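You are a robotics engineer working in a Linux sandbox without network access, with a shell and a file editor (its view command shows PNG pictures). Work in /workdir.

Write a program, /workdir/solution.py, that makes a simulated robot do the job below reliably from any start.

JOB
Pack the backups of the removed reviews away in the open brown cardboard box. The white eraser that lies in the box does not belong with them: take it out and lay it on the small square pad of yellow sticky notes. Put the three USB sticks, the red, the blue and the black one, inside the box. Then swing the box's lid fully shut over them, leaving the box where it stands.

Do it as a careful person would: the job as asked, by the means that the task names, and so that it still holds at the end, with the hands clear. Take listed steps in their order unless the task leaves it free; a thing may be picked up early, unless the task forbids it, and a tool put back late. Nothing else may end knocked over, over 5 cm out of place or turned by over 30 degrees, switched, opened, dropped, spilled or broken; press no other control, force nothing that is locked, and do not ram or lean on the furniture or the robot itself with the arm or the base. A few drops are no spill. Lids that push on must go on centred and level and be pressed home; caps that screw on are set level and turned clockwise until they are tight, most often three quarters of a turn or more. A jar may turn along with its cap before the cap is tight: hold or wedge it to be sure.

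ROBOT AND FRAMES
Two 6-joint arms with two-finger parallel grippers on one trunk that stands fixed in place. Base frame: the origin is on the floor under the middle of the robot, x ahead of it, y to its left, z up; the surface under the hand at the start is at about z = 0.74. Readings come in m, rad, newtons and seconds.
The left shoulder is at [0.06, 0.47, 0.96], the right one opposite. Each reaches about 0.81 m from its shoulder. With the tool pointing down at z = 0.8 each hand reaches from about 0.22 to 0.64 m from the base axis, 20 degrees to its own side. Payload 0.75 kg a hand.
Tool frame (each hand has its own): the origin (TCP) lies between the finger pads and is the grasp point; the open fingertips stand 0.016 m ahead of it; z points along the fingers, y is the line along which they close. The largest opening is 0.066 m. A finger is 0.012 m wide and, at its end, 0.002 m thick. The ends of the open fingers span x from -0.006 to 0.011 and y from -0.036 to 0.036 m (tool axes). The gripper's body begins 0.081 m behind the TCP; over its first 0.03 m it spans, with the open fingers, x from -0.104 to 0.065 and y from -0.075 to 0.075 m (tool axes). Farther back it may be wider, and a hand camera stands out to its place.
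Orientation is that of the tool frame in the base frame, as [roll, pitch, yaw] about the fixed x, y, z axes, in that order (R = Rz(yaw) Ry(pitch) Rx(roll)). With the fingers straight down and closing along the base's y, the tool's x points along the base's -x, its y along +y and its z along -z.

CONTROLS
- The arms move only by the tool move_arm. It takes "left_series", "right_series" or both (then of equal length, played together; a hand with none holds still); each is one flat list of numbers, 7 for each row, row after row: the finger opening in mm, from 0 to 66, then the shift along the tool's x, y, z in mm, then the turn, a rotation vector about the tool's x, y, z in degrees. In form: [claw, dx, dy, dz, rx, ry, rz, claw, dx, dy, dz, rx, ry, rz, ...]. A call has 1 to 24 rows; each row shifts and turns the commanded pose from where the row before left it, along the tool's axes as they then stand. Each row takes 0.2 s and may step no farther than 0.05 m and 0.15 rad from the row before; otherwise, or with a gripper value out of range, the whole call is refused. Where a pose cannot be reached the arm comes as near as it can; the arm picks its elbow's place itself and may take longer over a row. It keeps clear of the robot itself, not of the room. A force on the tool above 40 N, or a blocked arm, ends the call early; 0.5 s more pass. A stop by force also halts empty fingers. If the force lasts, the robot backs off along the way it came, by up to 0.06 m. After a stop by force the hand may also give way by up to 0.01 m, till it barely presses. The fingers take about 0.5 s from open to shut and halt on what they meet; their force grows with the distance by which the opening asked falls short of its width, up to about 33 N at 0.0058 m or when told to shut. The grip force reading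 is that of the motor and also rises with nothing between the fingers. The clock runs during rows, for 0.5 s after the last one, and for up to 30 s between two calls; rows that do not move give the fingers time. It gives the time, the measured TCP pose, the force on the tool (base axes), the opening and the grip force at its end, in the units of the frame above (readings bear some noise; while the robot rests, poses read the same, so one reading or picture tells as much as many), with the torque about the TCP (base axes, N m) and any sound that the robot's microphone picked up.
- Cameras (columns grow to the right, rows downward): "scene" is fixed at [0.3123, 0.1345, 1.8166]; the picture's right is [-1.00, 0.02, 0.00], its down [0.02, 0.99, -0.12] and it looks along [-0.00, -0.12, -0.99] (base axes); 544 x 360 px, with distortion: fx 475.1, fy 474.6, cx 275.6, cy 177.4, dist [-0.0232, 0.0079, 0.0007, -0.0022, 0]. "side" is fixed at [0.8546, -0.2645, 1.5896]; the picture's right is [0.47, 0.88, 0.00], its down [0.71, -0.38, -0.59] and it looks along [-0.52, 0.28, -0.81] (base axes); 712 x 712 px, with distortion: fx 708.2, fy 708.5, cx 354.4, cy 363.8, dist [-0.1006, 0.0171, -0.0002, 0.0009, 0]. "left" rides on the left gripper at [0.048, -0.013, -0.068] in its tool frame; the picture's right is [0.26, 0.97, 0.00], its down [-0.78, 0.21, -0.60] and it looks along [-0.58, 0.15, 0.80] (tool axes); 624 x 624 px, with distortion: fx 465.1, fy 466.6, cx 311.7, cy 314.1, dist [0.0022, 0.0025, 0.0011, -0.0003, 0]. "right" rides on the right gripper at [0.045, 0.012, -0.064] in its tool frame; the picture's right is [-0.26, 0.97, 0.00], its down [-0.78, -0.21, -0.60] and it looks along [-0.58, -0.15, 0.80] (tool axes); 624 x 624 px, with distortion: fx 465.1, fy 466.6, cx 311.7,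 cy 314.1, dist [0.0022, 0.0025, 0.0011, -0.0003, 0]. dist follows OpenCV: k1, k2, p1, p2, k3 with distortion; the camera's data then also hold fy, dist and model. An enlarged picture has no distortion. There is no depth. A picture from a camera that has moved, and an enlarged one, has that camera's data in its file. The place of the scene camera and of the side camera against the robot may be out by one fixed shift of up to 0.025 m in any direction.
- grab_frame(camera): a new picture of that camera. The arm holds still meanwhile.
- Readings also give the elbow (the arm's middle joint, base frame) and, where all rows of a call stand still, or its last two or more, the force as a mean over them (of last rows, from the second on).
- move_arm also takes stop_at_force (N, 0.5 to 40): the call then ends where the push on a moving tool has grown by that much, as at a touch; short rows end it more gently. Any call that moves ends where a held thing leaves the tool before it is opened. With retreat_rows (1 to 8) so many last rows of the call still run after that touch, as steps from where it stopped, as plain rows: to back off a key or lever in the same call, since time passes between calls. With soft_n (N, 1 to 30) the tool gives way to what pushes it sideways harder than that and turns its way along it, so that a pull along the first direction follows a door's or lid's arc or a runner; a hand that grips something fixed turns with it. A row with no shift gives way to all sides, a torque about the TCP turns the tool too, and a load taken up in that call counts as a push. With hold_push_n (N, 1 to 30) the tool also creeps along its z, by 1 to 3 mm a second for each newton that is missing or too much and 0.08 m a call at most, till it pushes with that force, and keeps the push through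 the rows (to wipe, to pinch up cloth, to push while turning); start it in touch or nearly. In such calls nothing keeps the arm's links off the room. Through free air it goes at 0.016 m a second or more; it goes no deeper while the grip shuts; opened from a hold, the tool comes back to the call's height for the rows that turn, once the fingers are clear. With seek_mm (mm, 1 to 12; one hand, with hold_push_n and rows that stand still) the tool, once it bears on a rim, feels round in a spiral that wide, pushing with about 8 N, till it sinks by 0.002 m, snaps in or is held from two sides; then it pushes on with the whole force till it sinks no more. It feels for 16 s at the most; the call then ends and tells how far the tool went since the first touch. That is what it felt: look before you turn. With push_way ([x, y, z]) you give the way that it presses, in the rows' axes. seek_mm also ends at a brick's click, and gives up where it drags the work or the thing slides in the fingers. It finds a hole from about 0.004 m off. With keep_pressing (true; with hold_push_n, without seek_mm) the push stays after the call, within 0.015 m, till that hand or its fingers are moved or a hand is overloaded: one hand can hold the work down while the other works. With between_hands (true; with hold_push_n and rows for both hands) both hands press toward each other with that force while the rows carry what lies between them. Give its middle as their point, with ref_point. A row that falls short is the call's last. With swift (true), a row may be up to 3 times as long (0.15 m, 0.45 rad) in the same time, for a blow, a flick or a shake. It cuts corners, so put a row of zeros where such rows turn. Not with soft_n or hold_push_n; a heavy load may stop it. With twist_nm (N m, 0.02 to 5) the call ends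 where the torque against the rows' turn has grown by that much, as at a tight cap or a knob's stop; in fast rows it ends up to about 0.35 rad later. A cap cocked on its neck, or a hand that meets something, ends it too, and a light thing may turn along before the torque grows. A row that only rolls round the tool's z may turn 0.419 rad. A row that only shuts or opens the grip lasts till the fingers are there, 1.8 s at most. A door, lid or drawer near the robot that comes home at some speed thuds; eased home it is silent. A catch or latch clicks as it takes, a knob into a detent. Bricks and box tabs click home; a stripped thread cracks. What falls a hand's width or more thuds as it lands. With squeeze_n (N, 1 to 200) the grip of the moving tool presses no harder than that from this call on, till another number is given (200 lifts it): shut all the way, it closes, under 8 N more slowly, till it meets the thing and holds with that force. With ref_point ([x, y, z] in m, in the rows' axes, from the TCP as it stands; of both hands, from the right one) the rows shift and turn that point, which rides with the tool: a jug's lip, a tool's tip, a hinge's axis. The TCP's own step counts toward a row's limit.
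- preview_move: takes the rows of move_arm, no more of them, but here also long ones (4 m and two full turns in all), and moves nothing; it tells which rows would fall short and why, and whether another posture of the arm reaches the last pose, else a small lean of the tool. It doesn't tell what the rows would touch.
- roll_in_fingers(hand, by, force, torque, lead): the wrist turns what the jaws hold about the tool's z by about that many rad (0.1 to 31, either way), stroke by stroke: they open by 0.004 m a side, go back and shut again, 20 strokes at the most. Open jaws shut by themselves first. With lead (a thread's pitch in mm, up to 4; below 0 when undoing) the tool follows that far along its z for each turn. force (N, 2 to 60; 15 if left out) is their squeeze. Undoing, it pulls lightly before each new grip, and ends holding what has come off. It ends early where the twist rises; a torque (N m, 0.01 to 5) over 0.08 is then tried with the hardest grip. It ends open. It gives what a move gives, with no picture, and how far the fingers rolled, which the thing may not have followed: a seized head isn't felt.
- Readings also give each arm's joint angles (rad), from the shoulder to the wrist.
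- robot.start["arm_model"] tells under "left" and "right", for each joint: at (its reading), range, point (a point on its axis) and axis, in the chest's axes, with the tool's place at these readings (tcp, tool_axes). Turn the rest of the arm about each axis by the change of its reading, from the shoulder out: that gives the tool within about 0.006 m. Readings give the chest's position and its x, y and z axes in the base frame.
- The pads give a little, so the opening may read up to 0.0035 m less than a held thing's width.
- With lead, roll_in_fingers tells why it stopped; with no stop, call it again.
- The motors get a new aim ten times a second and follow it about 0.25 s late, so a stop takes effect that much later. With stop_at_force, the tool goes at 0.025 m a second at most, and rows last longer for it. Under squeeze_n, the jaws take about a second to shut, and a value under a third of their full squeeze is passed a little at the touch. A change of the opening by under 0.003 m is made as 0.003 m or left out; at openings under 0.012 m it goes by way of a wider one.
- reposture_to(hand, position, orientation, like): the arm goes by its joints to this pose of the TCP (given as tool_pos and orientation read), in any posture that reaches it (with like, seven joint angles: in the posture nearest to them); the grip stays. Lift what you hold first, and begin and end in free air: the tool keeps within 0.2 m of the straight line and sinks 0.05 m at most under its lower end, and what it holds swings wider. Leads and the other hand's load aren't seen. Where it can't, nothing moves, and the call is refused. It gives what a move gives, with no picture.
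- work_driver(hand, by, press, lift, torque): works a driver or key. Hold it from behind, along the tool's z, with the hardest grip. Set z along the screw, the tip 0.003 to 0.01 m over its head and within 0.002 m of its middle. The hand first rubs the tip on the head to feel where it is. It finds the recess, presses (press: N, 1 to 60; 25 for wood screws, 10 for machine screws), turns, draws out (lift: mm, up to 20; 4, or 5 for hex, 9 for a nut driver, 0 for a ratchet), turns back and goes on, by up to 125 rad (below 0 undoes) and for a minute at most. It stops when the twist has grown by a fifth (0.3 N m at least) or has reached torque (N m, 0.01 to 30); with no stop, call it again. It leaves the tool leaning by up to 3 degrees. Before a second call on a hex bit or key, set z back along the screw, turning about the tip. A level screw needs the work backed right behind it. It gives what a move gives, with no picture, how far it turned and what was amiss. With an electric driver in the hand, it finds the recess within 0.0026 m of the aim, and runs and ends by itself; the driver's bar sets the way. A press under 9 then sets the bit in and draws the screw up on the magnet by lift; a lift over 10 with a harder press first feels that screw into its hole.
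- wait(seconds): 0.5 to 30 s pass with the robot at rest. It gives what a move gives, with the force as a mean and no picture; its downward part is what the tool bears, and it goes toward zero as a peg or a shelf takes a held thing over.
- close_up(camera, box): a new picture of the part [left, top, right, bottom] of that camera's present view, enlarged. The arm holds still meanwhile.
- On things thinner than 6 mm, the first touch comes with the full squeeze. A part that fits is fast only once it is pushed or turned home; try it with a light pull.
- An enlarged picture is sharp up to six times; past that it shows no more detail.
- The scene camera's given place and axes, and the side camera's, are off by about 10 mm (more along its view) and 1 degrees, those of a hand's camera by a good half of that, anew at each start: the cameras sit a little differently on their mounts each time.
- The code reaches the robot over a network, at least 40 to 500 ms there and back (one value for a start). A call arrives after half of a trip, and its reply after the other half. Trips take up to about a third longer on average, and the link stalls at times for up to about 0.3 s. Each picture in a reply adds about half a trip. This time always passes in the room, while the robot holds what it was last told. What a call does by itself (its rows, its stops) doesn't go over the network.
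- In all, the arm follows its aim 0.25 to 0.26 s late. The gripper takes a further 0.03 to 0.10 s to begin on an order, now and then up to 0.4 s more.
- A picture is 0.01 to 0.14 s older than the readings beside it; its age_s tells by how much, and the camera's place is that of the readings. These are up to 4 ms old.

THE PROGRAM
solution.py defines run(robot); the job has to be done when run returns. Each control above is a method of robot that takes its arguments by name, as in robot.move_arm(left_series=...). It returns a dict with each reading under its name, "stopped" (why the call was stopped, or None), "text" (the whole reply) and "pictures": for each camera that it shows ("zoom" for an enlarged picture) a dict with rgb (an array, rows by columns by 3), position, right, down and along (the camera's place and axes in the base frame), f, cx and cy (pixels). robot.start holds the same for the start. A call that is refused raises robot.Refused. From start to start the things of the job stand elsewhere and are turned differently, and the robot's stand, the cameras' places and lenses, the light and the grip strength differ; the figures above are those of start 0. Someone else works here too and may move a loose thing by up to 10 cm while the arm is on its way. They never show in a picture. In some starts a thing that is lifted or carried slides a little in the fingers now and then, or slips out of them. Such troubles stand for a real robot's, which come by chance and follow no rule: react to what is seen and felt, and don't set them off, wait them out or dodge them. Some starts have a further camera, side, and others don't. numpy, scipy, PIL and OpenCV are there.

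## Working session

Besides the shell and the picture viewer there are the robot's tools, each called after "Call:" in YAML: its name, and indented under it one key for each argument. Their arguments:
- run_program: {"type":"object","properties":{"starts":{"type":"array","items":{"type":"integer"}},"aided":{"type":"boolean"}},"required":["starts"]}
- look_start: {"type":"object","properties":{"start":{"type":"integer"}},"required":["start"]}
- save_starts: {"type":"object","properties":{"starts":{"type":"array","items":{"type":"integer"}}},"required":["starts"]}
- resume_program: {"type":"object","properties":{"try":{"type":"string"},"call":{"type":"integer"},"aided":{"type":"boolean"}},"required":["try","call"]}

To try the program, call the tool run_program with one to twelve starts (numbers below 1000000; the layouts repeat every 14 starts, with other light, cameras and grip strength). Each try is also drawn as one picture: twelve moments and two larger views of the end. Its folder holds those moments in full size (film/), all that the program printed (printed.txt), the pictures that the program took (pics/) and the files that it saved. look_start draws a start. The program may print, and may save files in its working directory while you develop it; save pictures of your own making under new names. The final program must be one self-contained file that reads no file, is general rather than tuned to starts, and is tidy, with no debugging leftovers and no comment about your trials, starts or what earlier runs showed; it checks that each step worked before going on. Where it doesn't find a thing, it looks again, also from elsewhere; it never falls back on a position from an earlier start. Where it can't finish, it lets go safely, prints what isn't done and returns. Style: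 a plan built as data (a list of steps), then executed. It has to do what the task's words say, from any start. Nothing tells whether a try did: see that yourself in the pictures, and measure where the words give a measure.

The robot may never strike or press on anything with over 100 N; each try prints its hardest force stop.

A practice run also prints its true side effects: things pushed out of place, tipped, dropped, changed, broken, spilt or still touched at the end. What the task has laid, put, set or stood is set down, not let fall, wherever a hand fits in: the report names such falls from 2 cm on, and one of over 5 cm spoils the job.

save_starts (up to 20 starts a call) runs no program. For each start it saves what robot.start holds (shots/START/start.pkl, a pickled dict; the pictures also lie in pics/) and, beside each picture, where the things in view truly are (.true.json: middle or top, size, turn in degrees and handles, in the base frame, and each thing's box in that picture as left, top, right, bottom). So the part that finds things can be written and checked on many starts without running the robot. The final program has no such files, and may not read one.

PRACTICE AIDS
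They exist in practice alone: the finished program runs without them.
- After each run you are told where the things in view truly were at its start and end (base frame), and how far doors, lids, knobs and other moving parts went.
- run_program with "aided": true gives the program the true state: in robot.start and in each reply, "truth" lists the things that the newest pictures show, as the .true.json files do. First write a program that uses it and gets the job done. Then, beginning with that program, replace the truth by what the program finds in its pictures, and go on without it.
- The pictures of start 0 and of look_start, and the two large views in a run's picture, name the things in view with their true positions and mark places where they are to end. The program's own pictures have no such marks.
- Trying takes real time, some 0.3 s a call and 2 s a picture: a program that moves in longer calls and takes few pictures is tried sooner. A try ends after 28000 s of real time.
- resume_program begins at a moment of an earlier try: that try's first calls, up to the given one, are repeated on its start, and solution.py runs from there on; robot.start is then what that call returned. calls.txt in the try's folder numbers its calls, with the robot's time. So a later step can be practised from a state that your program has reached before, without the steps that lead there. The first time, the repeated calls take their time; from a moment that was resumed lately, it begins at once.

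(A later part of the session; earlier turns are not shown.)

```bash
cd /workdir && sed -n 1,420p solution.py
```

```text
"""Clear the eraser out of the cardboard box, pack the three USB sticks and shut the lid.

The outlines of the box and the small things are fitted in the pictures.  One filter
keeps their places together with the errors of the arms and the cameras, so every
picture also calibrates the robot.  Grips, set-downs and paths are chosen by their
clearance, and the job itself is the list of steps in PLAN at the end of the file.
"""
import collections
import contextlib
import copy
import functools
import itertools

import cv2
import numpy as np
from scipy.sparse.csgraph import dijkstra
from scipy.spatial.transform import Rotation

# ---------------------------------------------------------------- sizes (m, rad)

DESK = 0.74
HANDS = ("left", "right")
STICKS = ("red stick", "blue stick", "black stick")
SIZE = {"eraser": (0.062, 0.022, 0.012), "pad": (0.076, 0.076, 0.010), "box": (0.172, 0.130, 0.074),
        **{name: (0.0455, 0.018, 0.009) for name in STICKS}}
ROUNDING = {"eraser": 0.002, "pad": 0.0, "box": 0.0, **{name: 0.004 for name in STICKS}}    # radius of the edges
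PLUG = 0.0125                             # a stick's plug stands out this far from its coloured body
WALL, FLOOR = 0.003, 0.004                # thickness of the box's walls and floor
HINGE = np.array([0.0, 0.0665, 0.077])    # in the box's frame, whose x runs along the hinge
LID = ((-0.086, -0.134, -0.002), (0.086, 0.0, 0.0))         # corners, in the frame of the hinge
FLAP = ((-0.0763, -0.132, -0.019), (0.0763, -0.130, 0.0))
LID_OPEN = np.radians(105)
TIP = np.array([0.004, 0.0, 0.016])       # midway between the fingertips, in the tool frame
UP = np.array([0.0, 0.0, 1.0])
RANDOM = np.random.default_rng(0)


class Failed(Exception):
    """A step did not work; the text says what was seen or felt."""


# ---------------------------------------------------------------- geometry

def turn(vector):
    """Rotation matrices for rotation vectors."""
    vector = np.asarray(vector, float)
    return cv2.Rodrigues(vector)[0] if vector.ndim == 1 else Rotation.from_rotvec(vector).as_matrix()


def about(axis, angle):
    """Rotation matrices about the coordinate axis 0, 1 or 2."""
    matrix = np.zeros(np.shape(angle) + (3, 3))
    i, j = (axis + 1) % 3, (axis + 2) % 3
    matrix[..., axis, axis] = 1
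    matrix[..., i, i] = matrix[..., j, j] = np.cos(angle)
    matrix[..., j, i] = np.sin(angle)
    matrix[..., i, j] = -np.sin(angle)
    return matrix


def pose(position=(0, 0, 0), rotation=np.eye(3)):
    """4 x 4 poses from positions and rotation matrices."""
    position = np.asarray(position, float)
    out = np.zeros(np.broadcast_shapes(position.shape[:-1], rotation.shape[:-2]) + (4, 4))
    out[..., :3, :3], out[..., :3, 3], out[..., 3, 3] = rotation, position, 1
    return out


def shift(six):
    """The pose for a shift and a rotation vector."""
    return pose(six[:3], turn(six[3:]))


def moved(frame, offset):
    """The poses, shifted along the base's axes."""
    return pose(frame[..., :3, 3] + offset, frame[..., :3, :3])


def inverse(frame):
    back = np.swapaxes(frame[..., :3, :3], -1, -2)
    return pose(-(back @ frame[..., :3, 3:])[..., 0], back)


def apply(frame, points):
    return np.asarray(points) @ np.swapaxes(frame[..., :3, :3], -1, -2) + frame[..., None, :3, 3]


def length(vectors):
    return np.linalg.norm(vectors, axis=-1)


def rotation_vector(matrix):
    return Rotation.from_matrix(matrix).as_rotvec()


def between(one, other, share):
    """The pose that share of the way from one pose to the other."""
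    step = inverse(one) @ other
    return one @ shift(np.r_[step[:3, 3], rotation_vector(step[:3, :3])] * share)


def wrap(angle, period=2 * np.pi):
    return (angle + period / 2) % period - period / 2


def cuboid(low, high):
    return np.array(list(itertools.product(*zip(low, high))), float)


def upright(size):
    """The lowest and highest corner of a cuboid that stands on its frame's origin."""
    return (-size[0] / 2, -size[1] / 2, 0.0), (size[0] / 2, size[1] / 2, size[2])


def core(name):
    """The corners of the block that, grown by the thing's rounding, gives its shape."""
    low, high = upright(SIZE[name])
    return cuboid(np.add(low, ROUNDING[name]), np.subtract(high, ROUNDING[name]))


def lid_frame(angle):
    """The hinge's frame in that of the box, with the lid so far open."""
    return pose(HINGE, about(0, -np.asarray(angle)))


def finger_corners(opening):
    """The eight corners of the tapering end of each finger, in the tool frame."""
    one = np.vstack([cuboid((-0.0012, 0.0002), (0.0088, 0.0017)), cuboid((-0.0212, 0.006), (0.020, 0.026))])
    one = np.c_[one + (0, opening / 2), np.repeat([TIP[2], -0.04], 4)]
    return np.vstack([one, one * (1, -1, 1)])


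class Chain:
    """Kinematics of one arm, in closed form.  Angles count about the base's own senses."""

    def __init__(self, start, hand):
        model = start["arm_model"][hand]
        points = np.array(model["point"])
        upper, fore = points[3] - points[1], points[5] - points[3]
        self.shoulder = points[1] + start["chest position"]
        self.upper, self.fore, self.palm = length(upper), length(fore), length(model["tcp"] - points[5])
        self.reach = self.upper + self.fore
        crank = np.arccos(upper[2] / self.upper) - model["at"][1]
        limits = np.delete(model["range"], 2, axis=0) + np.array([0, crank, -crank, 0, 0, 0])[:, None]
        spare = np.array([0.2, 0.05, 0.1, 0.2, 0.1, 0.15])
        self.low, self.high = limits[:, 0] + spare, limits[:, 1] - spare

    def wrist(self, tool):
        """From the shoulder to the wrist."""
        return tool[..., :3, 3] - self.palm * tool[..., :3, 2] - self.shoulder

    def solve(self, tool):
        """Joint angles for tool poses, elbow up."""
        wrist = self.wrist(tool)
        span = np.clip(length(wrist), 0.05, self.reach - 1e-5)
        azimuth = np.arctan2(wrist[..., 1], wrist[..., 0])
        slope = np.arctan2(length(wrist[..., :2]), wrist[..., 2])
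        rise = np.arccos((self.upper ** 2 + span ** 2 - self.fore ** 2) / (2 * self.upper * span))
        drop = np.arccos((self.fore ** 2 + span ** 2 - self.upper ** 2) / (2 * self.fore * span))
        m = np.swapaxes(about(2, azimuth) @ about(1, slope + drop), -1, -2) @ tool[..., :3, :3]
        return np.stack([azimuth, slope - rise, rise + drop, np.arctan2(m[..., 1, 2], m[..., 0, 2]),
                         np.arccos(np.clip(m[..., 2, 2], -1, 1)), np.arctan2(m[..., 2, 1], -m[..., 2, 0])], -1)

    def links(self, q):
        """Poses of the forearm and the wrist link, both at the wrist's middle, and of the tool."""
        upper = about(2, q[..., 0]) @ about(1, q[..., 1])
        fore = upper @ about(1, q[..., 2]) @ about(2, q[..., 3])
        palm = fore @ about(1, q[..., 4])
        wrist = self.shoulder + self.upper * upper[..., 2] + self.fore * fore[..., 2]
        return pose(wrist, fore), pose(wrist, palm), pose(wrist + self.palm * palm[..., 2], palm @ about(2, q[..., 5]))

    def tool(self, q):
        return self.links(q)[2]

    def strain(self, q):
        """How far the angles lie outside the range in which the arm works well; 0 inside it."""
        low = np.maximum(self.low, (-1.9, -1.0, 0.30, -1.5, 0.35, -np.pi))
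        high = np.minimum(self.high, (1.9, np.pi, 2.6, 1.5, np.pi, np.pi))
        return (np.maximum(low - q, 0) + np.maximum(q - high, 0)).sum(-1)


# ---------------------------------------------------------------- pictures

NEAR = 0.02
CELL = 0.002    # of the top view in which things are sought
CIRCLE = about(2, np.arange(16) * np.pi / 8)[:, 0, :2]


def desk_colour(rgb):
    """The colour of the white desk: that of the bright, nearly grey pixels."""
    pixels = rgb[::4, ::4].reshape(-1, 3) + 4.0
    level = pixels.mean(1)
    greyish = (level > np.percentile(level, 60)) & (pixels.max(1) < 1.35 * pixels.min(1))
    return np.median(pixels[greyish] if greyish.sum() > 50 else pixels, axis=0)


def paint(parts, shape):
    """A mask of convex parts, each given by pixels whose hull it is."""
    mask = np.zeros(shape, np.uint8)
    for part in np.clip(parts, -3e4, 3e4):
        cv2.fillConvexPoly(mask, cv2.convexHull(np.int32(part * 16)), 1, shift=4)
    return mask


class View:
    """One picture: the pose that its camera reports, its lens and its colours."""

    def __init__(self, camera, picture, cast=None):
        self.camera = camera
        axes = np.stack([picture["right"], picture["down"], picture["along"]], 1)
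        self.read = pose(picture["position"], Rotation.from_matrix(axes).as_matrix())
        focal = picture["f"], picture.get("fy", picture["f"])
        self.lens = np.array([[focal[0], 0, picture["cx"]], [0, focal[1], picture["cy"]], [0, 0, 1]])
        self.dist = np.array(picture.get("dist", np.zeros(5)), float)
        white = desk_colour(picture["rgb"])
        self.cast = white / white.mean() if cast is None else cast
        image = (cv2.GaussianBlur(picture["rgb"], (0, 0), 0.6) + np.float32(4)) / np.float32(self.cast)
        self.image = image / np.float32(max(np.percentile(image[::4, ::4].mean(2), 85), 150))
        self.size = np.array(image.shape[1::-1])
        self.scale = focal[0] * max(-self.read[2, 2], 0.5) / (self.read[2, 3] - DESK)    # pixels for a metre of desk
        self.hidden = np.zeros(image.shape[:2], np.uint8)
        self.evidence_cache = {}

    def project(self, corners, rounding=0.0):
        """For each block of eight corners in the camera's frame, pixels whose hull is its picture.

        A single block may be grown by rounding.  What lies behind the lens is cut off.
        """
        blocks = len(corners) // 8
        if rounding:
            x, y, z = corners.mean(0)
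            across = np.array([(z, 0, -x), (-x * y, x * x + z * z, -y * z)])
            corners = (corners + rounding * (CIRCLE @ (across / length(across)[:, None]))[:, None]).reshape(-1, 3)
        if corners[:, 2].min() < NEAR:
            index = np.arange(len(corners))
            neighbours = index[:, None] ^ (1, 2, 4)
            ahead = corners[neighbours[index, corners[neighbours, 2].argmax(1)]]
            share = np.clip((NEAR - corners[:, 2]) / np.maximum(ahead[:, 2] - corners[:, 2], 1e-6), 0, 1)
            corners = corners + share[:, None] * (ahead - corners)
        return self.pixel(corners).reshape(blocks, -1, 2)

    def pixel(self, points):
        """Where points in the camera's frame appear."""
        x, y = np.moveaxis(points[..., :2] / np.maximum(points[..., 2:], NEAR), -1, 0)
        k1, k2, p1, p2 = self.dist[:4]
        r2 = x * x + y * y
        near = r2 < 1.5
        gain = 1 + near * (k1 * r2 + k2 * r2 * r2)
        u = x * gain + near * (2 * p1 * x * y + p2 * (r2 + 2 * x * x))
        v = y * gain + near * (p1 * (r2 + 2 * y * y) + 2 * p2 * x * y)
        return np.stack([u, v], -1) * self.lens.diagonal()[:2] + self.lens[:2, 2]

    def on_level(self, camera, pixels, height):
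        """Where the rays through the pixels meet a level plane."""
        rays = cv2.undistortPoints(np.asarray(pixels, float).reshape(-1, 1, 2), self.lens, self.dist)[:, 0]
        rays = np.c_[rays, np.ones(len(rays))] @ camera[:3, :3].T
        return camera[:3, 3] + rays * (height - camera[2, 3]) / np.minimum(rays[:, 2:], -1e-3)

    def on_desk(self, camera, parts, offset, height):
        """The move, so high over the desk, that shifts the parts by offset pixels."""
        return np.diff(self.on_level(camera, parts.mean((0, 1)) + np.outer((0, 1), offset), DESK + height), axis=0)[0, :2]

    def paint(self, parts):
        return paint(parts, self.hidden.shape)

    def hide(self, corners, margin):
        """Masks convex parts given in the camera's frame, and so many pixels round them."""
        self.hidden |= cv2.dilate(self.paint(self.project(corners)), np.ones((margin, margin), np.uint8))

    def morph(self, image, operation, width):
        """Closes or opens an image by a square of that width on the desk."""
        return cv2.morphologyEx(image, operation, np.ones((3 + 2 * int(self.scale * width / 2),) * 2, np.uint8))

    def relief(self, blue):
        """Over 0 where something narrow stands out bright from the shade round it."""
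        bright = self.morph(np.log(blue) + 9 * self.hidden, cv2.MORPH_CLOSE, 0.002)
        return (bright - self.morph(bright, cv2.MORPH_OPEN, 0.03) - 0.05) / 0.025

    def below_cardboard(self, image):
        """How far an image's values lie below those of the cardboard round them."""
        brown, window = np.float32(self.evidence("box") > 0.5), (3 + 2 * int(self.scale * 0.02),) * 2
        weight = cv2.blur(brown, window)
        return (cv2.blur(image * brown, window) - image * weight) / (weight + 1e-3)

    def evidence(self, name, on_desk=True):
        """For each pixel: 1 where it has the thing's colour, -1 where not, 0 where it cannot be told.

        On the white desk, the eraser and the black stick have to be told by their brightness as well.
        In the box, the black stick takes on a brown tinge, but stays darker and greyer than the cardboard.
        """
        if (name, on_desk) not in self.evidence_cache:
            red, green, blue = np.moveaxis(self.image, 2, 0)
            warm, gold, level = np.log(red / green), np.log(green / blue), (red + green + blue) / 3
            brown = np.minimum(np.minimum((warm - 0.12) / 0.07, (gold - 0.17) / 0.09), (gold - 0.55 * warm) / 0.05)
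            murk = 5 * np.maximum(0.2 - level, 0)
            tests = {
                "box": lambda: [brown],
                "pad": lambda: [(gold - 0.17) / 0.08, (0.14 + 0.05 * gold - warm) / 0.04, (level - 0.35) / 0.1],
                "eraser": lambda: [(0.24 - gold) / 0.08, (gold + 0.15) / 0.05, (0.3 - warm) / 0.1,
                                   (level - 0.24) / 0.08] + [self.relief(blue)] * on_desk,
                "red stick": lambda: [(warm - 0.33 - 0.5 * np.maximum(gold, 0)) / 0.15],
                "blue stick": lambda: [(-gold - 0.16) / 0.08, (0.05 - warm) / 0.08],
                "black stick": lambda: [((0.5 if on_desk else 0.85) - level) / 0.12, (0.26 + murk - gold) / 0.08,
                                        (gold + 0.2 + murk / 3) / 0.08, (0.3 + murk / 2 - warm) / 0.1],
                "fingers": lambda: [(0.45 - level) / 0.2, np.maximum(-brown, (0.22 - level) / 0.05)],
            }
            found = np.min(tests[name](), axis=0)
            if name == "black stick" and not on_desk:
                darker, greyer = self.below_cardboard(np.log(red)), self.below_cardboard(gold)
                tinged = (darker - 0.1) / 0.1, (darker + greyer - 0.6) / 0.2, (gold + 0.25) / 0.08, (0.65 - warm) / 0.1
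                found = np.maximum(found, np.min(tinged, axis=0))
            found = np.clip(found, -1, 1)
            if name == "box":
                found[(level < 0.15) | ((level < 0.42) & (found < 0))] = 0
            elif name != "fingers":
                found = self.morph(found, cv2.MORPH_CLOSE, 0.002)    # covers the lettering
            self.evidence_cache[name, on_desk] = found
        return np.float32(self.evidence_cache[name, on_desk] * (self.hidden == 0))


def extent(parts):
    return np.ptp(parts.reshape(-1, 2), axis=0).max()


def area(parts):
    return cv2.contourArea(cv2.convexHull(np.float32(parts.reshape(-1, 2))))


def outline(parts):
    """Points along the outline of a union of convex parts, with their normals and the ends of their edges."""
    corners, spacing, rows = parts.reshape(-1, 2), np.clip(extent(parts) / 25, 1.5, 8), []
    hulls = [cv2.convexHull(np.float32(part), returnPoints=False)[:, 0] + k * len(part) for k, part in enumerate(parts)]
    for hull in hulls:
        others = [np.float32(corners[other]) for other in hulls if other is not hull]
        for i, j in zip(hull, np.roll(hull, -1)):
            edge = corners[j] - corners[i]
            count = int(min(length(edge) / spacing + 0.25, 80))
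            normal = np.array([edge[1], -edge[0]]) / max(length(edge), 1e-6)
            normal *= np.sign(normal @ (corners[i] - corners[hull].mean(0)))
            for point in corners[i] + np.outer(np.arange(count) + 0.5, edge) / max(count, 1):
                if all(cv2.pointPolygonTest(other, tuple(point + 2 * normal), False) < 0 for other in others):
                    rows.append((*point, *normal, i, j))
    rows = np.array(rows).reshape(-1, 6)
    return rows[:, :2], rows[:, 2:4], rows[:, 4:].astype(int)


def across_edges(image, points, normals, steps):
    """The image's values so many pixels outward from each of the points."""
    grid = np.float32(points[:, None] + np.asarray(steps)[:, None] * normals[:, None])
    return cv2.remap(image, grid[..., 0], grid[..., 1], cv2.INTER_LINEAR, borderValue=0)


def match_edges(view, evidence, parts, span):
    """Seeks the thing's edge up to span pixels across its expected outline: the sharpest step near where its colour ends."""
    points, normals, ends = outline(parts)
    if not len(ends):
        return points, normals, ends
    width, slack = int(np.clip(span // 3, 3, 8)), int(np.clip(extent(parts) / 25, 1, 6))
    reach, steps = span + slack + width, np.arange(-span, span + 1)
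    sums = np.cumsum(across_edges(evidence, points, normals, np.arange(-reach - 1, reach + 1)), axis=1)
    inside = (sums[:, width:-width - 1] - sums[:, :-2 * width - 1]) / width
    outside = (sums[:, width + 1:-width] - sums[:, 2 * width + 1:]) / width
    inside, outside = (cv2.dilate(side, np.ones((1, 2 * slack + 1), np.uint8))[:, slack:-slack] for side in (inside, outside))
    change = (inside + outside) * (inside > 0.35) * (outside > 0.35)
    profile = np.sqrt(across_edges(view.image, points, normals, np.arange(-span - 2, span + 3)))
    sharpness = length(profile[:, 4:] + profile[:, 3:-1] - profile[:, 1:-3] - profile[:, :-4])
    if len(parts) == 1:    # sheen and shade may blur a small thing's colour, but leave its edge sharp
        seen = across_edges(evidence, points, normals, np.arange(-span - 3, span + 4)) != 0
        change = np.maximum(change, 0.9 * (sharpness > 0.4) * seen[:, :-6] * seen[:, 6:])
    best = (change * np.sqrt(sharpness) * (1 - 0.3 * (steps / span) ** 2)).argmax(1)
    points = points + normals * steps[best, None]
    profile = across_edges(view.image, points, normals, np.arange(-3, 4))
    contrast = profile[:, 0] - profile[:, -1]
    inner = np.einsum("nkc,nc->nk", profile - profile[:, -1:], contrast) / ((contrast ** 2).sum(1, keepdims=True) + 1e-6)
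    points += normals * (np.clip(inner, 0, 1).sum(1, keepdims=True) - 3.5)
    good = (change[np.arange(len(best)), best] > 0.8) & (points > 4).all(1) & (points < view.size - 5).all(1)
    return points[good], normals[good], ends[good]


def count_visible(evidence, parts):
    """The number of outline points at which the picture can tell the thing from its ground."""
    points, normals, _ = outline(parts)
    if not len(points):
        return 0
    inside, outside = across_edges(evidence, points, normals, (-3, 3)).T
    return int(((inside != 0) & (outside != 0 if len(parts) == 1 else outside < 0)).sum())


def edge_errors(parts, matches):
    """How many pixels the model's edges lie outside the matched ones."""
    points, normals, ends = matches
    one, other = parts.reshape(-1, 2)[ends.T]
    across = (other - one)[:, ::-1] * (1, -1) / length(other - one)[:, None]
    return ((one - points) * across).sum(1) * np.sign((across * normals).sum(1))


Fit = collections.namedtuple("Fit", "mean cov fitting visible chi_square")


def fit_outline(view, evidence, draw, mean, cov, parts, span):
    """Finds the parameters, of that prior mean and cov, for which draw() gives the outline in the picture.

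    The search begins at the parts and goes span pixels far.
    The result also counts the outline's points that fit and those that could.
    """
    root = np.linalg.cholesky(cov + 1e-12 * np.eye(len(mean)))
    z, spans = np.zeros(len(mean)), [span]
    while spans[-1] > 4:
        spans.append(max(int(spans[-1] * 0.6), 4))
    for span in spans + [4]:
        matches = match_edges(view, evidence, parts, span)
        if len(matches[0]) < 8:
            return Fit(mean, cov, 0, 0, 0.0)
        errors = edge_errors(draw(mean + root @ z), matches)
        jacobian = np.stack([edge_errors(draw(mean + root @ (z + 1e-3 * e)), matches) - errors for e in np.eye(len(z))], 1) / 1e-3
        scale, weight = span / 5, np.ones(len(errors))
        noise = scale * max(1.0, len(errors) / 30) ** 0.5
        for _ in range(8):
            information = jacobian.T @ (jacobian * weight[:, None]) / noise ** 2 + np.eye(len(z))
            step = -np.linalg.solve(information, jacobian.T @ (weight * errors) / noise ** 2 + z)
```

```bash
cd /workdir && sed -n 420,900p solution.py
```

```text
            step = -np.linalg.solve(information, jacobian.T @ (weight * errors) / noise ** 2 + z)
            weight = 1 / (1 + ((errors + jacobian @ step) / scale) ** 2)
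        z = z + step
        parts = draw(mean + root @ z)
    fitting = int((np.abs(edge_errors(parts, matches)) < 1.5).sum())
    return Fit(mean + root @ z, root @ np.linalg.inv(information) @ root.T, fitting, count_visible(evidence, parts), z @ z)


def best_shift(evidence, parts, span):
    """The shift of at most span pixels at which the parts cover the most evidence, and that amount.

    Round a single part, a rim of the same colour counts against it.
    """
    scale = 0.25 if extent(parts) > 150 else 0.5 if extent(parts) > 50 else 1.0
    pad = int(span * scale)
    small = np.pad(cv2.resize(evidence, None, fx=scale, fy=scale, interpolation=cv2.INTER_AREA), pad)
    mask = np.float32(paint((parts + 0.5) * scale - 0.5 + pad, small.shape))
    if len(parts) == 1:
        mask = 2 * mask - cv2.dilate(mask, np.ones((5, 5), np.uint8))
    _, amount, _, place = cv2.minMaxLoc(cv2.matchTemplate(np.pad(small, pad), mask, cv2.TM_CCORR))
    return (np.array(place) - pad) / scale, amount / scale ** 2


def likely_places(plan, size):
    """Cells of a top view's evidence, with a yaw and a score, at which a patch of that size stands out.  Best first."""
    offsets = np.moveaxis(np.mgrid[-30:31, -30:31], 0, -1) * CELL
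    yaws, scores = np.arange(24) * np.pi / 24, []
    for yaw in yaws:
        beyond = (np.abs(offsets @ about(2, yaw)[:2, :2]) - np.array(size) / 2).max(-1)
        patch, rim = beyond < -0.001, (beyond > 0.002) & (beyond < 0.007)
        scores.append(cv2.filter2D(plan, -1, (patch / patch.sum() - rim / rim.sum()) / 2, borderType=cv2.BORDER_CONSTANT))
    best = np.max(scores, axis=0)
    peaks = np.argwhere((best > 0.5) & (best == cv2.dilate(best, np.ones((15, 15), np.uint8))))
    places = [((i, j), yaws[np.argmax([score[i, j] for score in scores])], best[i, j]) for i, j in peaks]
    return sorted(places, key=lambda place: -place[2])


def fit_grip(view, name, lens, grip):
    """The pose in the tool frame of a held thing, which may have slid or turned between the fingers."""
    def slid(x):
        return pose(TIP + x[:3], turn(x[3:])) @ pose(-TIP) @ grip

    def draw(x):
        return view.project(apply(lens @ slid(x), core(name)), ROUNDING[name])

    spread = np.diag(np.square([0.006, 0.0007, 0.002, 0.02, 0.1, 0.02]))
    fit = fit_outline(view, view.evidence(name, name in STICKS), draw, np.zeros(6), spread, draw(np.zeros(6)), 36)
    return slid(fit.mean) if fit.fitting > max(20, 0.6 * fit.visible) and fit.chi_square < 30 else grip


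# ---------------------------------------------------------------- what is known

# Standard deviations of: joint offsets, the shift and turn of the arm's foot, those of the hand.
ARM_ERROR = np.r_[0.02, 0.015, 0.02, 0.04, 0.045, 0.05, [0.005] * 3, [0.006] * 3, [0.0025] * 3, [0.005] * 3]
FIXED_CAMERA_ERROR = np.r_[0.015, 0.015, 0.02, [0.018] * 3]
MOUNT_ERROR = np.r_[[0.005] * 3, [0.006] * 3]
PICTURE_ERROR = np.r_[[0.0005] * 3, [0.002] * 3]
ROUGH_PLACE = (0.004, 0.004, 0.1, 0.002)    # of a thing that was placed by its colour alone


class World:
    """A Kalman filter over the errors of arms and cameras and the places of the things.

    A thing's state is x, y, yaw and, for the box, the lid's angle, else the height of its foot.
    """

    def __init__(self, start):
        self.mean, self.cov, self.slots = np.zeros(0), np.zeros((0, 0)), {}
        self.chain = {hand: Chain(start, hand) for hand in HANDS}
        self.fixed = [camera for camera in ("scene", "side") if camera in start["pictures"]]
        self.cast, self.read_mount, self.mount, self.mounted = {}, {}, {}, set()
        self.reserved = {}    # stick: the place kept free for it, in the box's frame
        for camera, picture in start["pictures"].items():
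            view = View(camera, picture)
            self.cast[camera] = view.cast
            if camera in HANDS:
                self.read_mount[camera] = self.mount[camera] = inverse(read_tool(start, camera)) @ view.read
                self.begin(camera, np.zeros(18), ARM_ERROR)
            else:
                self.begin(camera, np.zeros(6), FIXED_CAMERA_ERROR)

    def begin(self, name, mean, sigma):
        """Starts the estimate of something afresh."""
        if name not in self.slots:
            self.slots[name] = len(self.mean) + np.arange(len(mean))
            self.mean, self.cov = np.r_[self.mean, mean], np.pad(self.cov, (0, len(mean)))
        slot = self.slots[name]
        self.mean[slot], self.cov[slot, :], self.cov[:, slot] = mean, 0, 0
        self.loosen(name, sigma)

    def loosen(self, name, sigma):
        self.cov[self.slots[name], self.slots[name]] += np.square(sigma)

    def lay(self, name, frame):
        """Notes that a thing was let go of at about this pose, where it may rest on another."""
        floor = self.floor_at(frame[:3, 3], name)
        raised = max(frame[2, 3] - DESK - floor - 0.002, 0)
        state = (*frame[:2, 3], np.arctan2(frame[1, 0], frame[0, 0]), floor + raised)
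        self.begin(name, state, (0.008, 0.008, 0.15, 0.0005 + raised))

    def set_lid(self, angle):
        self.mean[self.slots["box"][3]] = angle

    def copy(self):
        twin = copy.copy(self)
        twin.mean, twin.cov, twin.slots = self.mean.copy(), self.cov.copy(), dict(self.slots)
        return twin

    def restore(self, twin):
        self.mean, self.cov, self.slots = twin.mean.copy(), twin.cov.copy(), dict(twin.slots)

    def forget(self, name):
        self.slots.pop(name, None)

    def __contains__(self, name):
        return name in self.slots

    def __getitem__(self, name):
        return self.mean[self.slots[name]].copy()

    def frame(self, name, state=None):
        """The pose of a thing's foot."""
        x, y, yaw, last = self[name] if state is None else state
        return pose((x, y, DESK if name == "box" else DESK + last), about(2, yaw))

    def corners(self, name, state=None, block=None):
        """The corners of a thing's blocks."""
        state = self[name] if state is None else state
        points = core(name) if block is None else block
        if name == "box":
            points = np.vstack([points, apply(lid_frame(state[3]), np.vstack([cuboid(*LID), cuboid(*FLAP)]))])
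        return apply(self.frame(name, state), points)

    def over(self, name, point, margin=0.0):
        """Whether a point lies within a thing's footprint, so far from its edges."""
        local = apply(inverse(self.frame(name)), [(*point[:2], DESK)])[0]
        return bool((np.abs(local[:2]) < np.array(SIZE[name][:2]) / 2 - margin).all())

    def in_box(self, point, margin=0.0):
        return self.over("box", point, margin)

    def concealed(self, view, name):
        """Whether a picture could not show a thing: its place is mostly out of sight, or under another stick."""
        state, parts = self[name], self.pixels(view, name)
        others = [self[other] for other in STICKS if other != name and other in self]
        if name in STICKS and self.in_box(state) and any(length(other[:2] - state[:2]) < 0.03 for other in others):
            return True
        return np.count_nonzero(self.evidence(view, name, self.in_box(state)) * view.paint(parts)) < 0.3 * area(parts)

    def foot(self, hand, error):
        shoulder = self.chain[hand].shoulder
        return pose(shoulder) @ shift(error[6:12]) @ pose(-shoulder)

    def true_tool(self, hand, read, error=None):
        """Where the tool truly is when it reads so."""
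        chain, error = self.chain[hand], self[hand] if error is None else error
        q = chain.solve(read)
        plain, offset = chain.tool(np.stack([q, q + error[:6]]))
        return self.foot(hand, error) @ offset @ inverse(plain) @ read @ shift(error[12:])

    def joints(self, hand, tool):
        """The joint angles, as they would read, at which the tool truly has these poses."""
        error = self[hand]
        return self.chain[hand].solve(inverse(self.foot(hand, error)) @ tool @ inverse(shift(error[12:]))) - error[:6]

    def links(self, hand, q):
        """True poses of forearm, wrist link and tool at these joint readings."""
        error = self[hand]
        fore, palm, tool = (self.foot(hand, error) @ link for link in self.chain[hand].links(q + error[:6]))
        return fore, palm, tool @ shift(error[12:])

    def strain(self, hand, q):
        """How far joint readings lie outside the arm's good range, as read or in truth."""
        chain = self.chain[hand]
        return np.maximum(chain.strain(q), chain.strain(q + self[hand][:6] * (0, 0, 1, 0, 0, 0)))

    def camera(self, view, error=None):
        """The true pose of the camera that took a picture."""
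        name = view.camera
        if name in HANDS:
            return self.true_tool(name, view.read @ inverse(self.read_mount[name]), error) @ self.mount[name]
        return view.read @ shift(self[name] if error is None else error)

    def pixels(self, view, name, state=None, block=None):
        return view.project(apply(inverse(self.camera(view)), self.corners(name, state, block)), ROUNDING[name])

    def fit_mount(self, view, opening):
        """Finds where a hand's camera sits from the outline of the fingers."""
        def draw(error):
            return view.project(apply(inverse(self.read_mount[view.camera] @ shift(error)), finger_corners(opening)))

        evidence, first = view.evidence("fingers"), draw(np.zeros(6))
        first = first + best_shift(evidence, first, 80)[0]
        fit = fit_outline(view, evidence, draw, np.zeros(6), np.diag(MOUNT_ERROR ** 2), first, 40)
        if fit.fitting >= 60:
            self.mount[view.camera] = self.read_mount[view.camera] @ shift(fit.mean)
            self.mounted.add(view.camera)

    def evidence(self, view, name, inside):
        """The thing's evidence, without what the box hides of things inside or outside it."""
        if name == "box" or "box" not in self:
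            return view.evidence(name)
        box = self.pixels(view, "box")
        hidden = view.paint(box[1:] if inside else box)
        if inside:
            hidden |= 1 - view.paint(box[:1, 1::2])
        reach = 3 + 2 * int(min(extent(box) / 60, 8))
        return view.evidence(name, not inside) * (cv2.dilate(hidden, np.ones((reach, reach), np.uint8)) == 0)

    def floor_at(self, point, name):
        """The height over the desk of what a thing at this point lies on."""
        if "box" in self and self.in_box(point):
            return FLOOR
        if name != "pad" and "pad" in self and self.over("pad", point):
            return SIZE["pad"][2]
        return 0.0

    def candidates(self, view, name, width):
        """States, each with a score, at which the picture has a patch of the thing's colour and length and that width."""
        cells, found = np.moveaxis(np.mgrid[0.19:0.7:CELL, -0.56:0.6:CELL], 0, -1), []
        for inside in (False, True):
            height = np.full(cells.shape[:2], DESK + inside * FLOOR + 0.7 * SIZE[name][2])
            pixels = view.pixel(apply(inverse(self.camera(view)), np.dstack([cells, height])))
            plan = cv2.remap(self.evidence(view, name, inside), np.float32(pixels), None, cv2.INTER_LINEAR)
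            found += [(np.r_[cells[cell], yaw, self.floor_at(cells[cell], name)], score)
                      for cell, yaw, score in likely_places(plan, (SIZE[name][0], width)) if self.in_box(cells[cell]) == inside]
        return found

    def spot(self, view, name, near, possible, roughly=False):
        """Looks for a small thing wherever it is possible, and rather near a point.  Tells whether it is in the picture.

        Roughly, a clear patch of its colour will do, as when it leans on something or stands on edge.
        """
        def ranked(widths, least):
            found = [(score - (0 if near is None else length(state[:2] - near[:2])), state) for width in widths
                     for state, score in self.candidates(view, name, width) if score > least and possible(state)]
            return [state for _, state in sorted(found, key=lambda entry: -entry[0])]

        for state in ranked(SIZE[name][1:2], 0.5)[:4]:
            kept = self.copy()
            self.begin(name, state, (0.02, 0.02, 0.3, 0.0005))
            if self.fuse_thing(view, name, 0.62):
                return True
            self.restore(kept)
        patches = ranked(SIZE[name][1:], 0.75) if roughly else []
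        if patches:
            self.begin(name, patches[0], ROUGH_PLACE)
        return bool(patches)

    def best_cover(self, view, name):
        """The state near its estimate at which a small thing covers its colour best, and the share in view that has it."""
        evidence, options = self.evidence(view, name, self.in_box(self[name])), []
        for twist in np.linspace(-0.3, 0.3, 7):
            state = self[name] + (0, 0, twist, 0)
            parts = self.pixels(view, name, state)
            offset, amount = best_shift(evidence, parts, 0.35 * extent(parts) + 3)
            state[:2] += view.on_desk(self.camera(view), parts, offset, state[3] + SIZE[name][2] / 2)
            options.append((amount * (1 - 0.1 * abs(twist)), state, parts + offset))
        _, state, parts = max(options, key=lambda option: option[0])
        within = evidence[view.paint(parts) > 0]
        return state, (within > 0).sum() / max((within != 0).sum(), 0.3 * area(parts))

    def fuse_thing(self, view, name, needed=0.5):
        """Takes in a small thing's outline, sought from where its colour is.

        A stick's dark plug may pass for its body, and of the eraser only the top may look white.
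        """
        state, share = self.best_cover(view, name)
        ahead, block = np.array([np.cos(state[2]), np.sin(state[2]), 0, 0]), core(name)
        trials = [(state, block)]
        if name in STICKS:
            trials += [(state + slide * ahead, block) for slide in (-PLUG / 2, PLUG / 2)]
        if name == "eraser":
            trials.append((state, np.c_[block[:, :2], np.full(8, block[:, 2].max())]))
        starts = [(block, self.pixels(view, name, state, block)) for state, block in trials]
        return share > needed - 0.1 and self.fuse(view, name, starts, int(4 + extent(starts[0][1]) / 16), needed)

    def changed_at(self, first, latest, name, state):
        """False if two pictures of a fixed camera both show a thing's place, and show it alike."""
        place = cv2.dilate(latest.paint(self.pixels(latest, name, state)), np.ones((7, 7), np.uint8)) > 0
        shown = place & (latest.paint(self.pixels(latest, "box")) == 0) & (latest.hidden == 0)
        change = cv2.GaussianBlur(np.log(latest.image.mean(2) / first.image.mean(2)), (0, 0), 1.2)
        return shown.sum() < 0.5 * place.sum() + 50 or np.ptp(change[shown]) > 0.09

    def box_guesses(self, views, lids):
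        """A few unlike states of the box that cover the brown best in all the pictures; the first gives their place."""
        point, scored, guesses = self.brown_spot(views[0]), [], []
        camera = self.camera(views[0])
        for yaw, lid in itertools.product(np.radians(np.arange(0, 360, 6)), lids if point is not None else ()):
            state, score = np.r_[point[:2], yaw, lid], 0.0
            for view in views:
                parts = self.pixels(view, "box", state)
                offset, cover = best_shift(view.evidence("box"), parts, 0.22 * view.lens[0, 0])
                score += cover / max(np.maximum(view.evidence("box"), 0).sum(), 1000)
                if view is views[0]:
                    state[:2] += view.on_desk(camera, parts, offset, 0.09)
            scored.append((score, state))
        for _, state in sorted(scored, key=lambda entry: -entry[0]):
            if len(guesses) < 3 and all(length(wrap(state[2:] - guess[2:])) > 0.6 for guess in guesses):
                guesses.append(state)
        return guesses

    def brown_spot(self, view):
        """The middle of the largest patch of cardboard within reach, or None."""
        _, _, stats, middles = cv2.connectedComponentsWithStats(np.uint8(view.evidence("box") > 0.3))
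        camera = self.camera(view)
        for k in 1 + np.argsort(-stats[1:, cv2.CC_STAT_AREA])[:5]:
            point = view.on_level(camera, middles[k], DESK + 0.08)[0]
            surface = stats[k, cv2.CC_STAT_AREA] * (length(point - camera[:3, 3]) / view.lens[0, 0]) ** 2
            if surface > 0.006 and within_reach(point):
                return point
        return None

    def fuse_box(self, view, span=0):
        """Takes in the box's outline, which may lie up to span pixels from where it is expected."""
        first = self.pixels(view, "box")
        if span:
            first = first + best_shift(view.evidence("box"), first, span)[0]
        return self.fuse(view, "box", [(None, first)], 24 if view.camera in HANDS else 8)

    def box_misfit(self, view):
        """The share of the box's picture that disagrees with its estimate by more than a few millimetres."""
        evidence, mask = view.evidence("box"), view.paint(self.pixels(view, "box"))
        lens = apply(inverse(self.frame("box")), self.camera(view)[None, :3, 3])
        nearest = min(block_distance(lens, *upright(SIZE["box"])), block_distance(seen_from(lid_frame(self["box"][3]), lens), *LID))
        rim, ring = view.lens[0, 0] * 0.007 / max(nearest[0], NEAR), 60 if view.camera in HANDS else 24
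        within, beyond = (cv2.distanceTransform(side, cv2.DIST_L2, 3) - rim for side in (mask, 1 - mask))
        wrong = (evidence[within > 0] < -0.5).sum() + (evidence[(beyond > 0) & (beyond < ring)] > 0.5).sum()
        return wrong / max((evidence[mask > 0] != 0).sum(), 0.04 * mask.size if view.camera in HANDS else 500)

    def fuse(self, view, name, starts, span, needed=0.5):
        """Fits a thing's outline in a picture and takes it in.  Tells whether the needed share of it agreed.

        Each of the starts is a block for the thing's shape and the parts at which to begin; the best fit counts.
        """
        slots = np.r_[self.slots[view.camera], self.slots[name]]
        count = len(self.slots[view.camera])
        lookup = {}

        def draw(block, x):
            key = x[:count].tobytes()
            if key not in lookup:
                lookup[key] = self.camera(view, x[:count])
            corners = self.corners(name, x[count:-6], block)
            return view.project(apply(inverse(lookup[key] @ shift(x[-6:])), corners), ROUNDING[name])

        mean, prior = np.r_[self.mean[slots], np.zeros(6)], self.cov[np.ix_(slots, slots)]
        cov = np.diag(np.r_[np.zeros(len(slots)), PICTURE_ERROR ** 2])
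        cov[:-6, :-6] = prior
        evidence = self.evidence(view, name, self.in_box(self[name]))
        fits = [fit_outline(view, evidence, functools.partial(draw, block), mean, cov, first, span) for block, first in starts]
        fit = max(fits, key=lambda fit: fit.fitting)
        if fit.fitting < max(14, needed * fit.visible) or fit.chi_square > 40:
            return False
        gain = np.linalg.solve(prior + 1e-12 * np.eye(len(slots)), self.cov[slots]).T
        self.mean += gain @ (fit.mean - mean)[:-6]
        self.cov -= gain @ (prior - fit.cov[:-6, :-6]) @ gain.T
        self.cov = (self.cov + self.cov.T) / 2
        return True


def read_tool(reply, hand):
    return pose(reply[hand + "_tool_pos"], Rotation.from_euler("xyz", reply[hand + "_orientation"]).as_matrix())


def within_reach(point):
    return 0.15 < point[0] < 0.72 and abs(point[1]) < 0.62


def nearest_hand(point):
    return "left" if point[1] > 0 else "right"


def other_hand(hand):
    return HANDS[1 - HANDS.index(hand)]

# ---------------------------------------------------------------- clearance

def skin(corners, spacing):
    """Points over the surface of a block whose eight corners are ordered as cuboid() gives them."""
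    block = np.reshape(corners, (2, 2, 2, 3))
    counts = [2 + int(length(np.diff(block, axis=k)).max() / spacing) for k in range(3)]
    grid = np.stack(np.meshgrid(*[np.linspace(0, 1, n) for n in counts], indexing="ij"), -1).reshape(-1, 3)
    grid = grid[((grid == 0) | (grid == 1)).any(1)]
    return np.einsum("ni,nj,nk,ijkc->nc", *np.stack([1 - grid.T, grid.T], -1), block)


def taper(front, back, spacing):
    """The skin between two rectangles, each (x0, x1, y0, y1, z) in mm."""
    corners = [(x, y, end[4]) for end in (front, back) for x in end[:2] for y in end[2:4]]
    return skin(np.array(corners) / 1000, spacing)


FINGER = np.vstack([taper((-1.2, 8.8, 0.2, 1.7, 16), (-21, 20, 6, 26, -40), 0.009),
                    taper((-24, 24, 6, 27, -47), (-28, 28, 6, 28, -56), 0.015),
                    taper((-21, 21, 6, 27, -64), (-21, 21, 6, 27, -75), 0.025)])
GRIPPER = np.vstack([taper((-19, 19, -76, 76, -75), (-27, 27, -76, 76, -98), 0.012),
                     taper((-40, 40, -20, 20, -95), (-30, 30, -24, 24, -135), 0.018),
                     taper((-106, -50, -27, 27, -90), (-106, -35, -27, 27, -145), 0.018)])
WRIST_LINK = taper((-30, 30, -32, 32, 70), (-20, 20, -32, 32, -20), 0.018)
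FOREARM = np.vstack([taper((-25, 25, -32, 32, 15), (-25, 25, -32, 32, -110), 0.018),
                     taper((-18, 18, -18, 18, -120), (-18, 18, -18, 18, -280), 0.019)])
PLATFORM = ((-0.3, -0.7, 0.70), (0.205, 0.7, 0.865))


def block_distance(points, low, high):
    """Signed distance of points from a block along the axes."""
    low, high = np.float32(low), np.float32(high)
    x, y, z = (np.abs(points[..., k] - (low[k] + high[k]) / 2) - (high[k] - low[k]) / 2 for k in range(3))
    outside = np.sqrt(np.maximum(x, 0) ** 2 + np.maximum(y, 0) ** 2 + np.maximum(z, 0) ** 2)
    return outside + np.minimum(np.maximum(np.maximum(x, y), z), 0)


def wall_distance(points, inside):
    """Signed distance from the box's walls for points in its frame; beyond the walls all counts as solid."""
    if not inside:
        return block_distance(points, *upright(SIZE["box"]))
    flat = np.minimum(*(SIZE["box"][k] / 2 - WALL - np.abs(points[..., k]) for k in range(2)))
    above = points[..., 2] - SIZE["box"][2]
    return np.hypot(np.maximum(flat, 0), np.maximum(above, 0)) + np.minimum(np.maximum(flat, above), 0)


def full_size(name):
    """A thing's size, with room for a stick's plug at either end."""
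    return np.array(SIZE[name]) + (2 * PLUG * (name in STICKS), 0, 0)


def seen_from(frame, points):
    return apply(np.float32(inverse(frame)), points)


def arm_hull(world, hand, q):
    """Corners of blocks that hold the gripper and the forearm."""
    fore, _, tool = world.links(hand, q)
    return np.vstack([apply(tool, cuboid((-0.12, -0.09, -0.22), (0.08, 0.09, -0.06))),
                      apply(tool, cuboid((-0.04, -0.07, -0.06), (0.04, 0.07, 0.03))),
                      apply(fore, cuboid((-0.05, -0.05, -0.35), (0.05, 0.05, 0.04)))])


class Room:
    """Measures how near one arm, and what it holds, comes to the things round it."""

    def __init__(self, world, hand, held=None, grip=None, ignore=(), inside=None):
        self.world, self.hand, self.inside = world, hand, inside
        self.lid = np.array(LID)
        if inside is not None:
            self.lid[int(inside), 2] = 0.03 if inside else -0.03
        lens = world.mount[hand] @ pose((0, 0, -0.012))
        self.gripper = np.vstack([GRIPPER, apply(lens, skin(cuboid([-0.009] * 3, [0.009] * 3), 0.012))])
        self.load = np.zeros((0, 3)) if held is None else apply(grip, skin(cuboid(*upright(full_size(held))), 0.012))
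        others = [name for name in ("eraser", "pad") + STICKS if name in world and name != held and name not in ignore]
        self.things = [(name, world.frame(name)) for name in others]

    def points(self, q, opening, load=None):
        """Points of the load and fingers, and of the rest of the arm."""
        fore, palm, tool = map(np.float32, self.world.links(self.hand, q))
        finger = FINGER + np.multiply.outer(np.asarray(opening) / 2, (0, 1, 0))[..., None, :]
        near = [apply(tool, np.float32(part)) for part in (self.load if load is None else load, finger, finger * (1, -1, 1))]
        far = [apply(frame, np.float32(part)) for frame, part in ((tool, self.gripper), (palm, WRIST_LINK), (fore, FOREARM))]
        return np.concatenate(near, -2), np.concatenate(far, -2)

    def gaps(self, q, opening, load=None):
        """The least distances from the box's walls, its lid, the furniture and the small things."""
        near, far = self.points(q, opening, load)
        both, box = np.concatenate([near, far], -2), self.world.frame("box")
        walls = wall_distance(seen_from(box, both), self.inside).min(-1)
        local = seen_from(box @ lid_frame(self.world["box"][3]), both)
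        cover = np.minimum(block_distance(local, *self.lid), block_distance(local, *FLAP)).min(-1)
        furniture = np.minimum(far[..., 2].min(-1) - DESK - 0.02, block_distance(both[..., ::3, :], *PLATFORM).min(-1))
        things = np.ones(walls.shape)
        for name, frame in self.things:
            low, high = upright(full_size(name))
            if (length(near[..., 0, :] - frame[:3, 3]) < 0.15).any():
                things = np.minimum(things, block_distance(seen_from(frame, near), low - 0.05 * UP, high).min(-1))
        return np.stack([walls, cover, furniture, things], -1)

    def height(self, q, opening):
        """How high the lowest point of fingers and load is over the desk."""
        return self.points(q, opening)[0][..., 2].min(-1) - DESK
```

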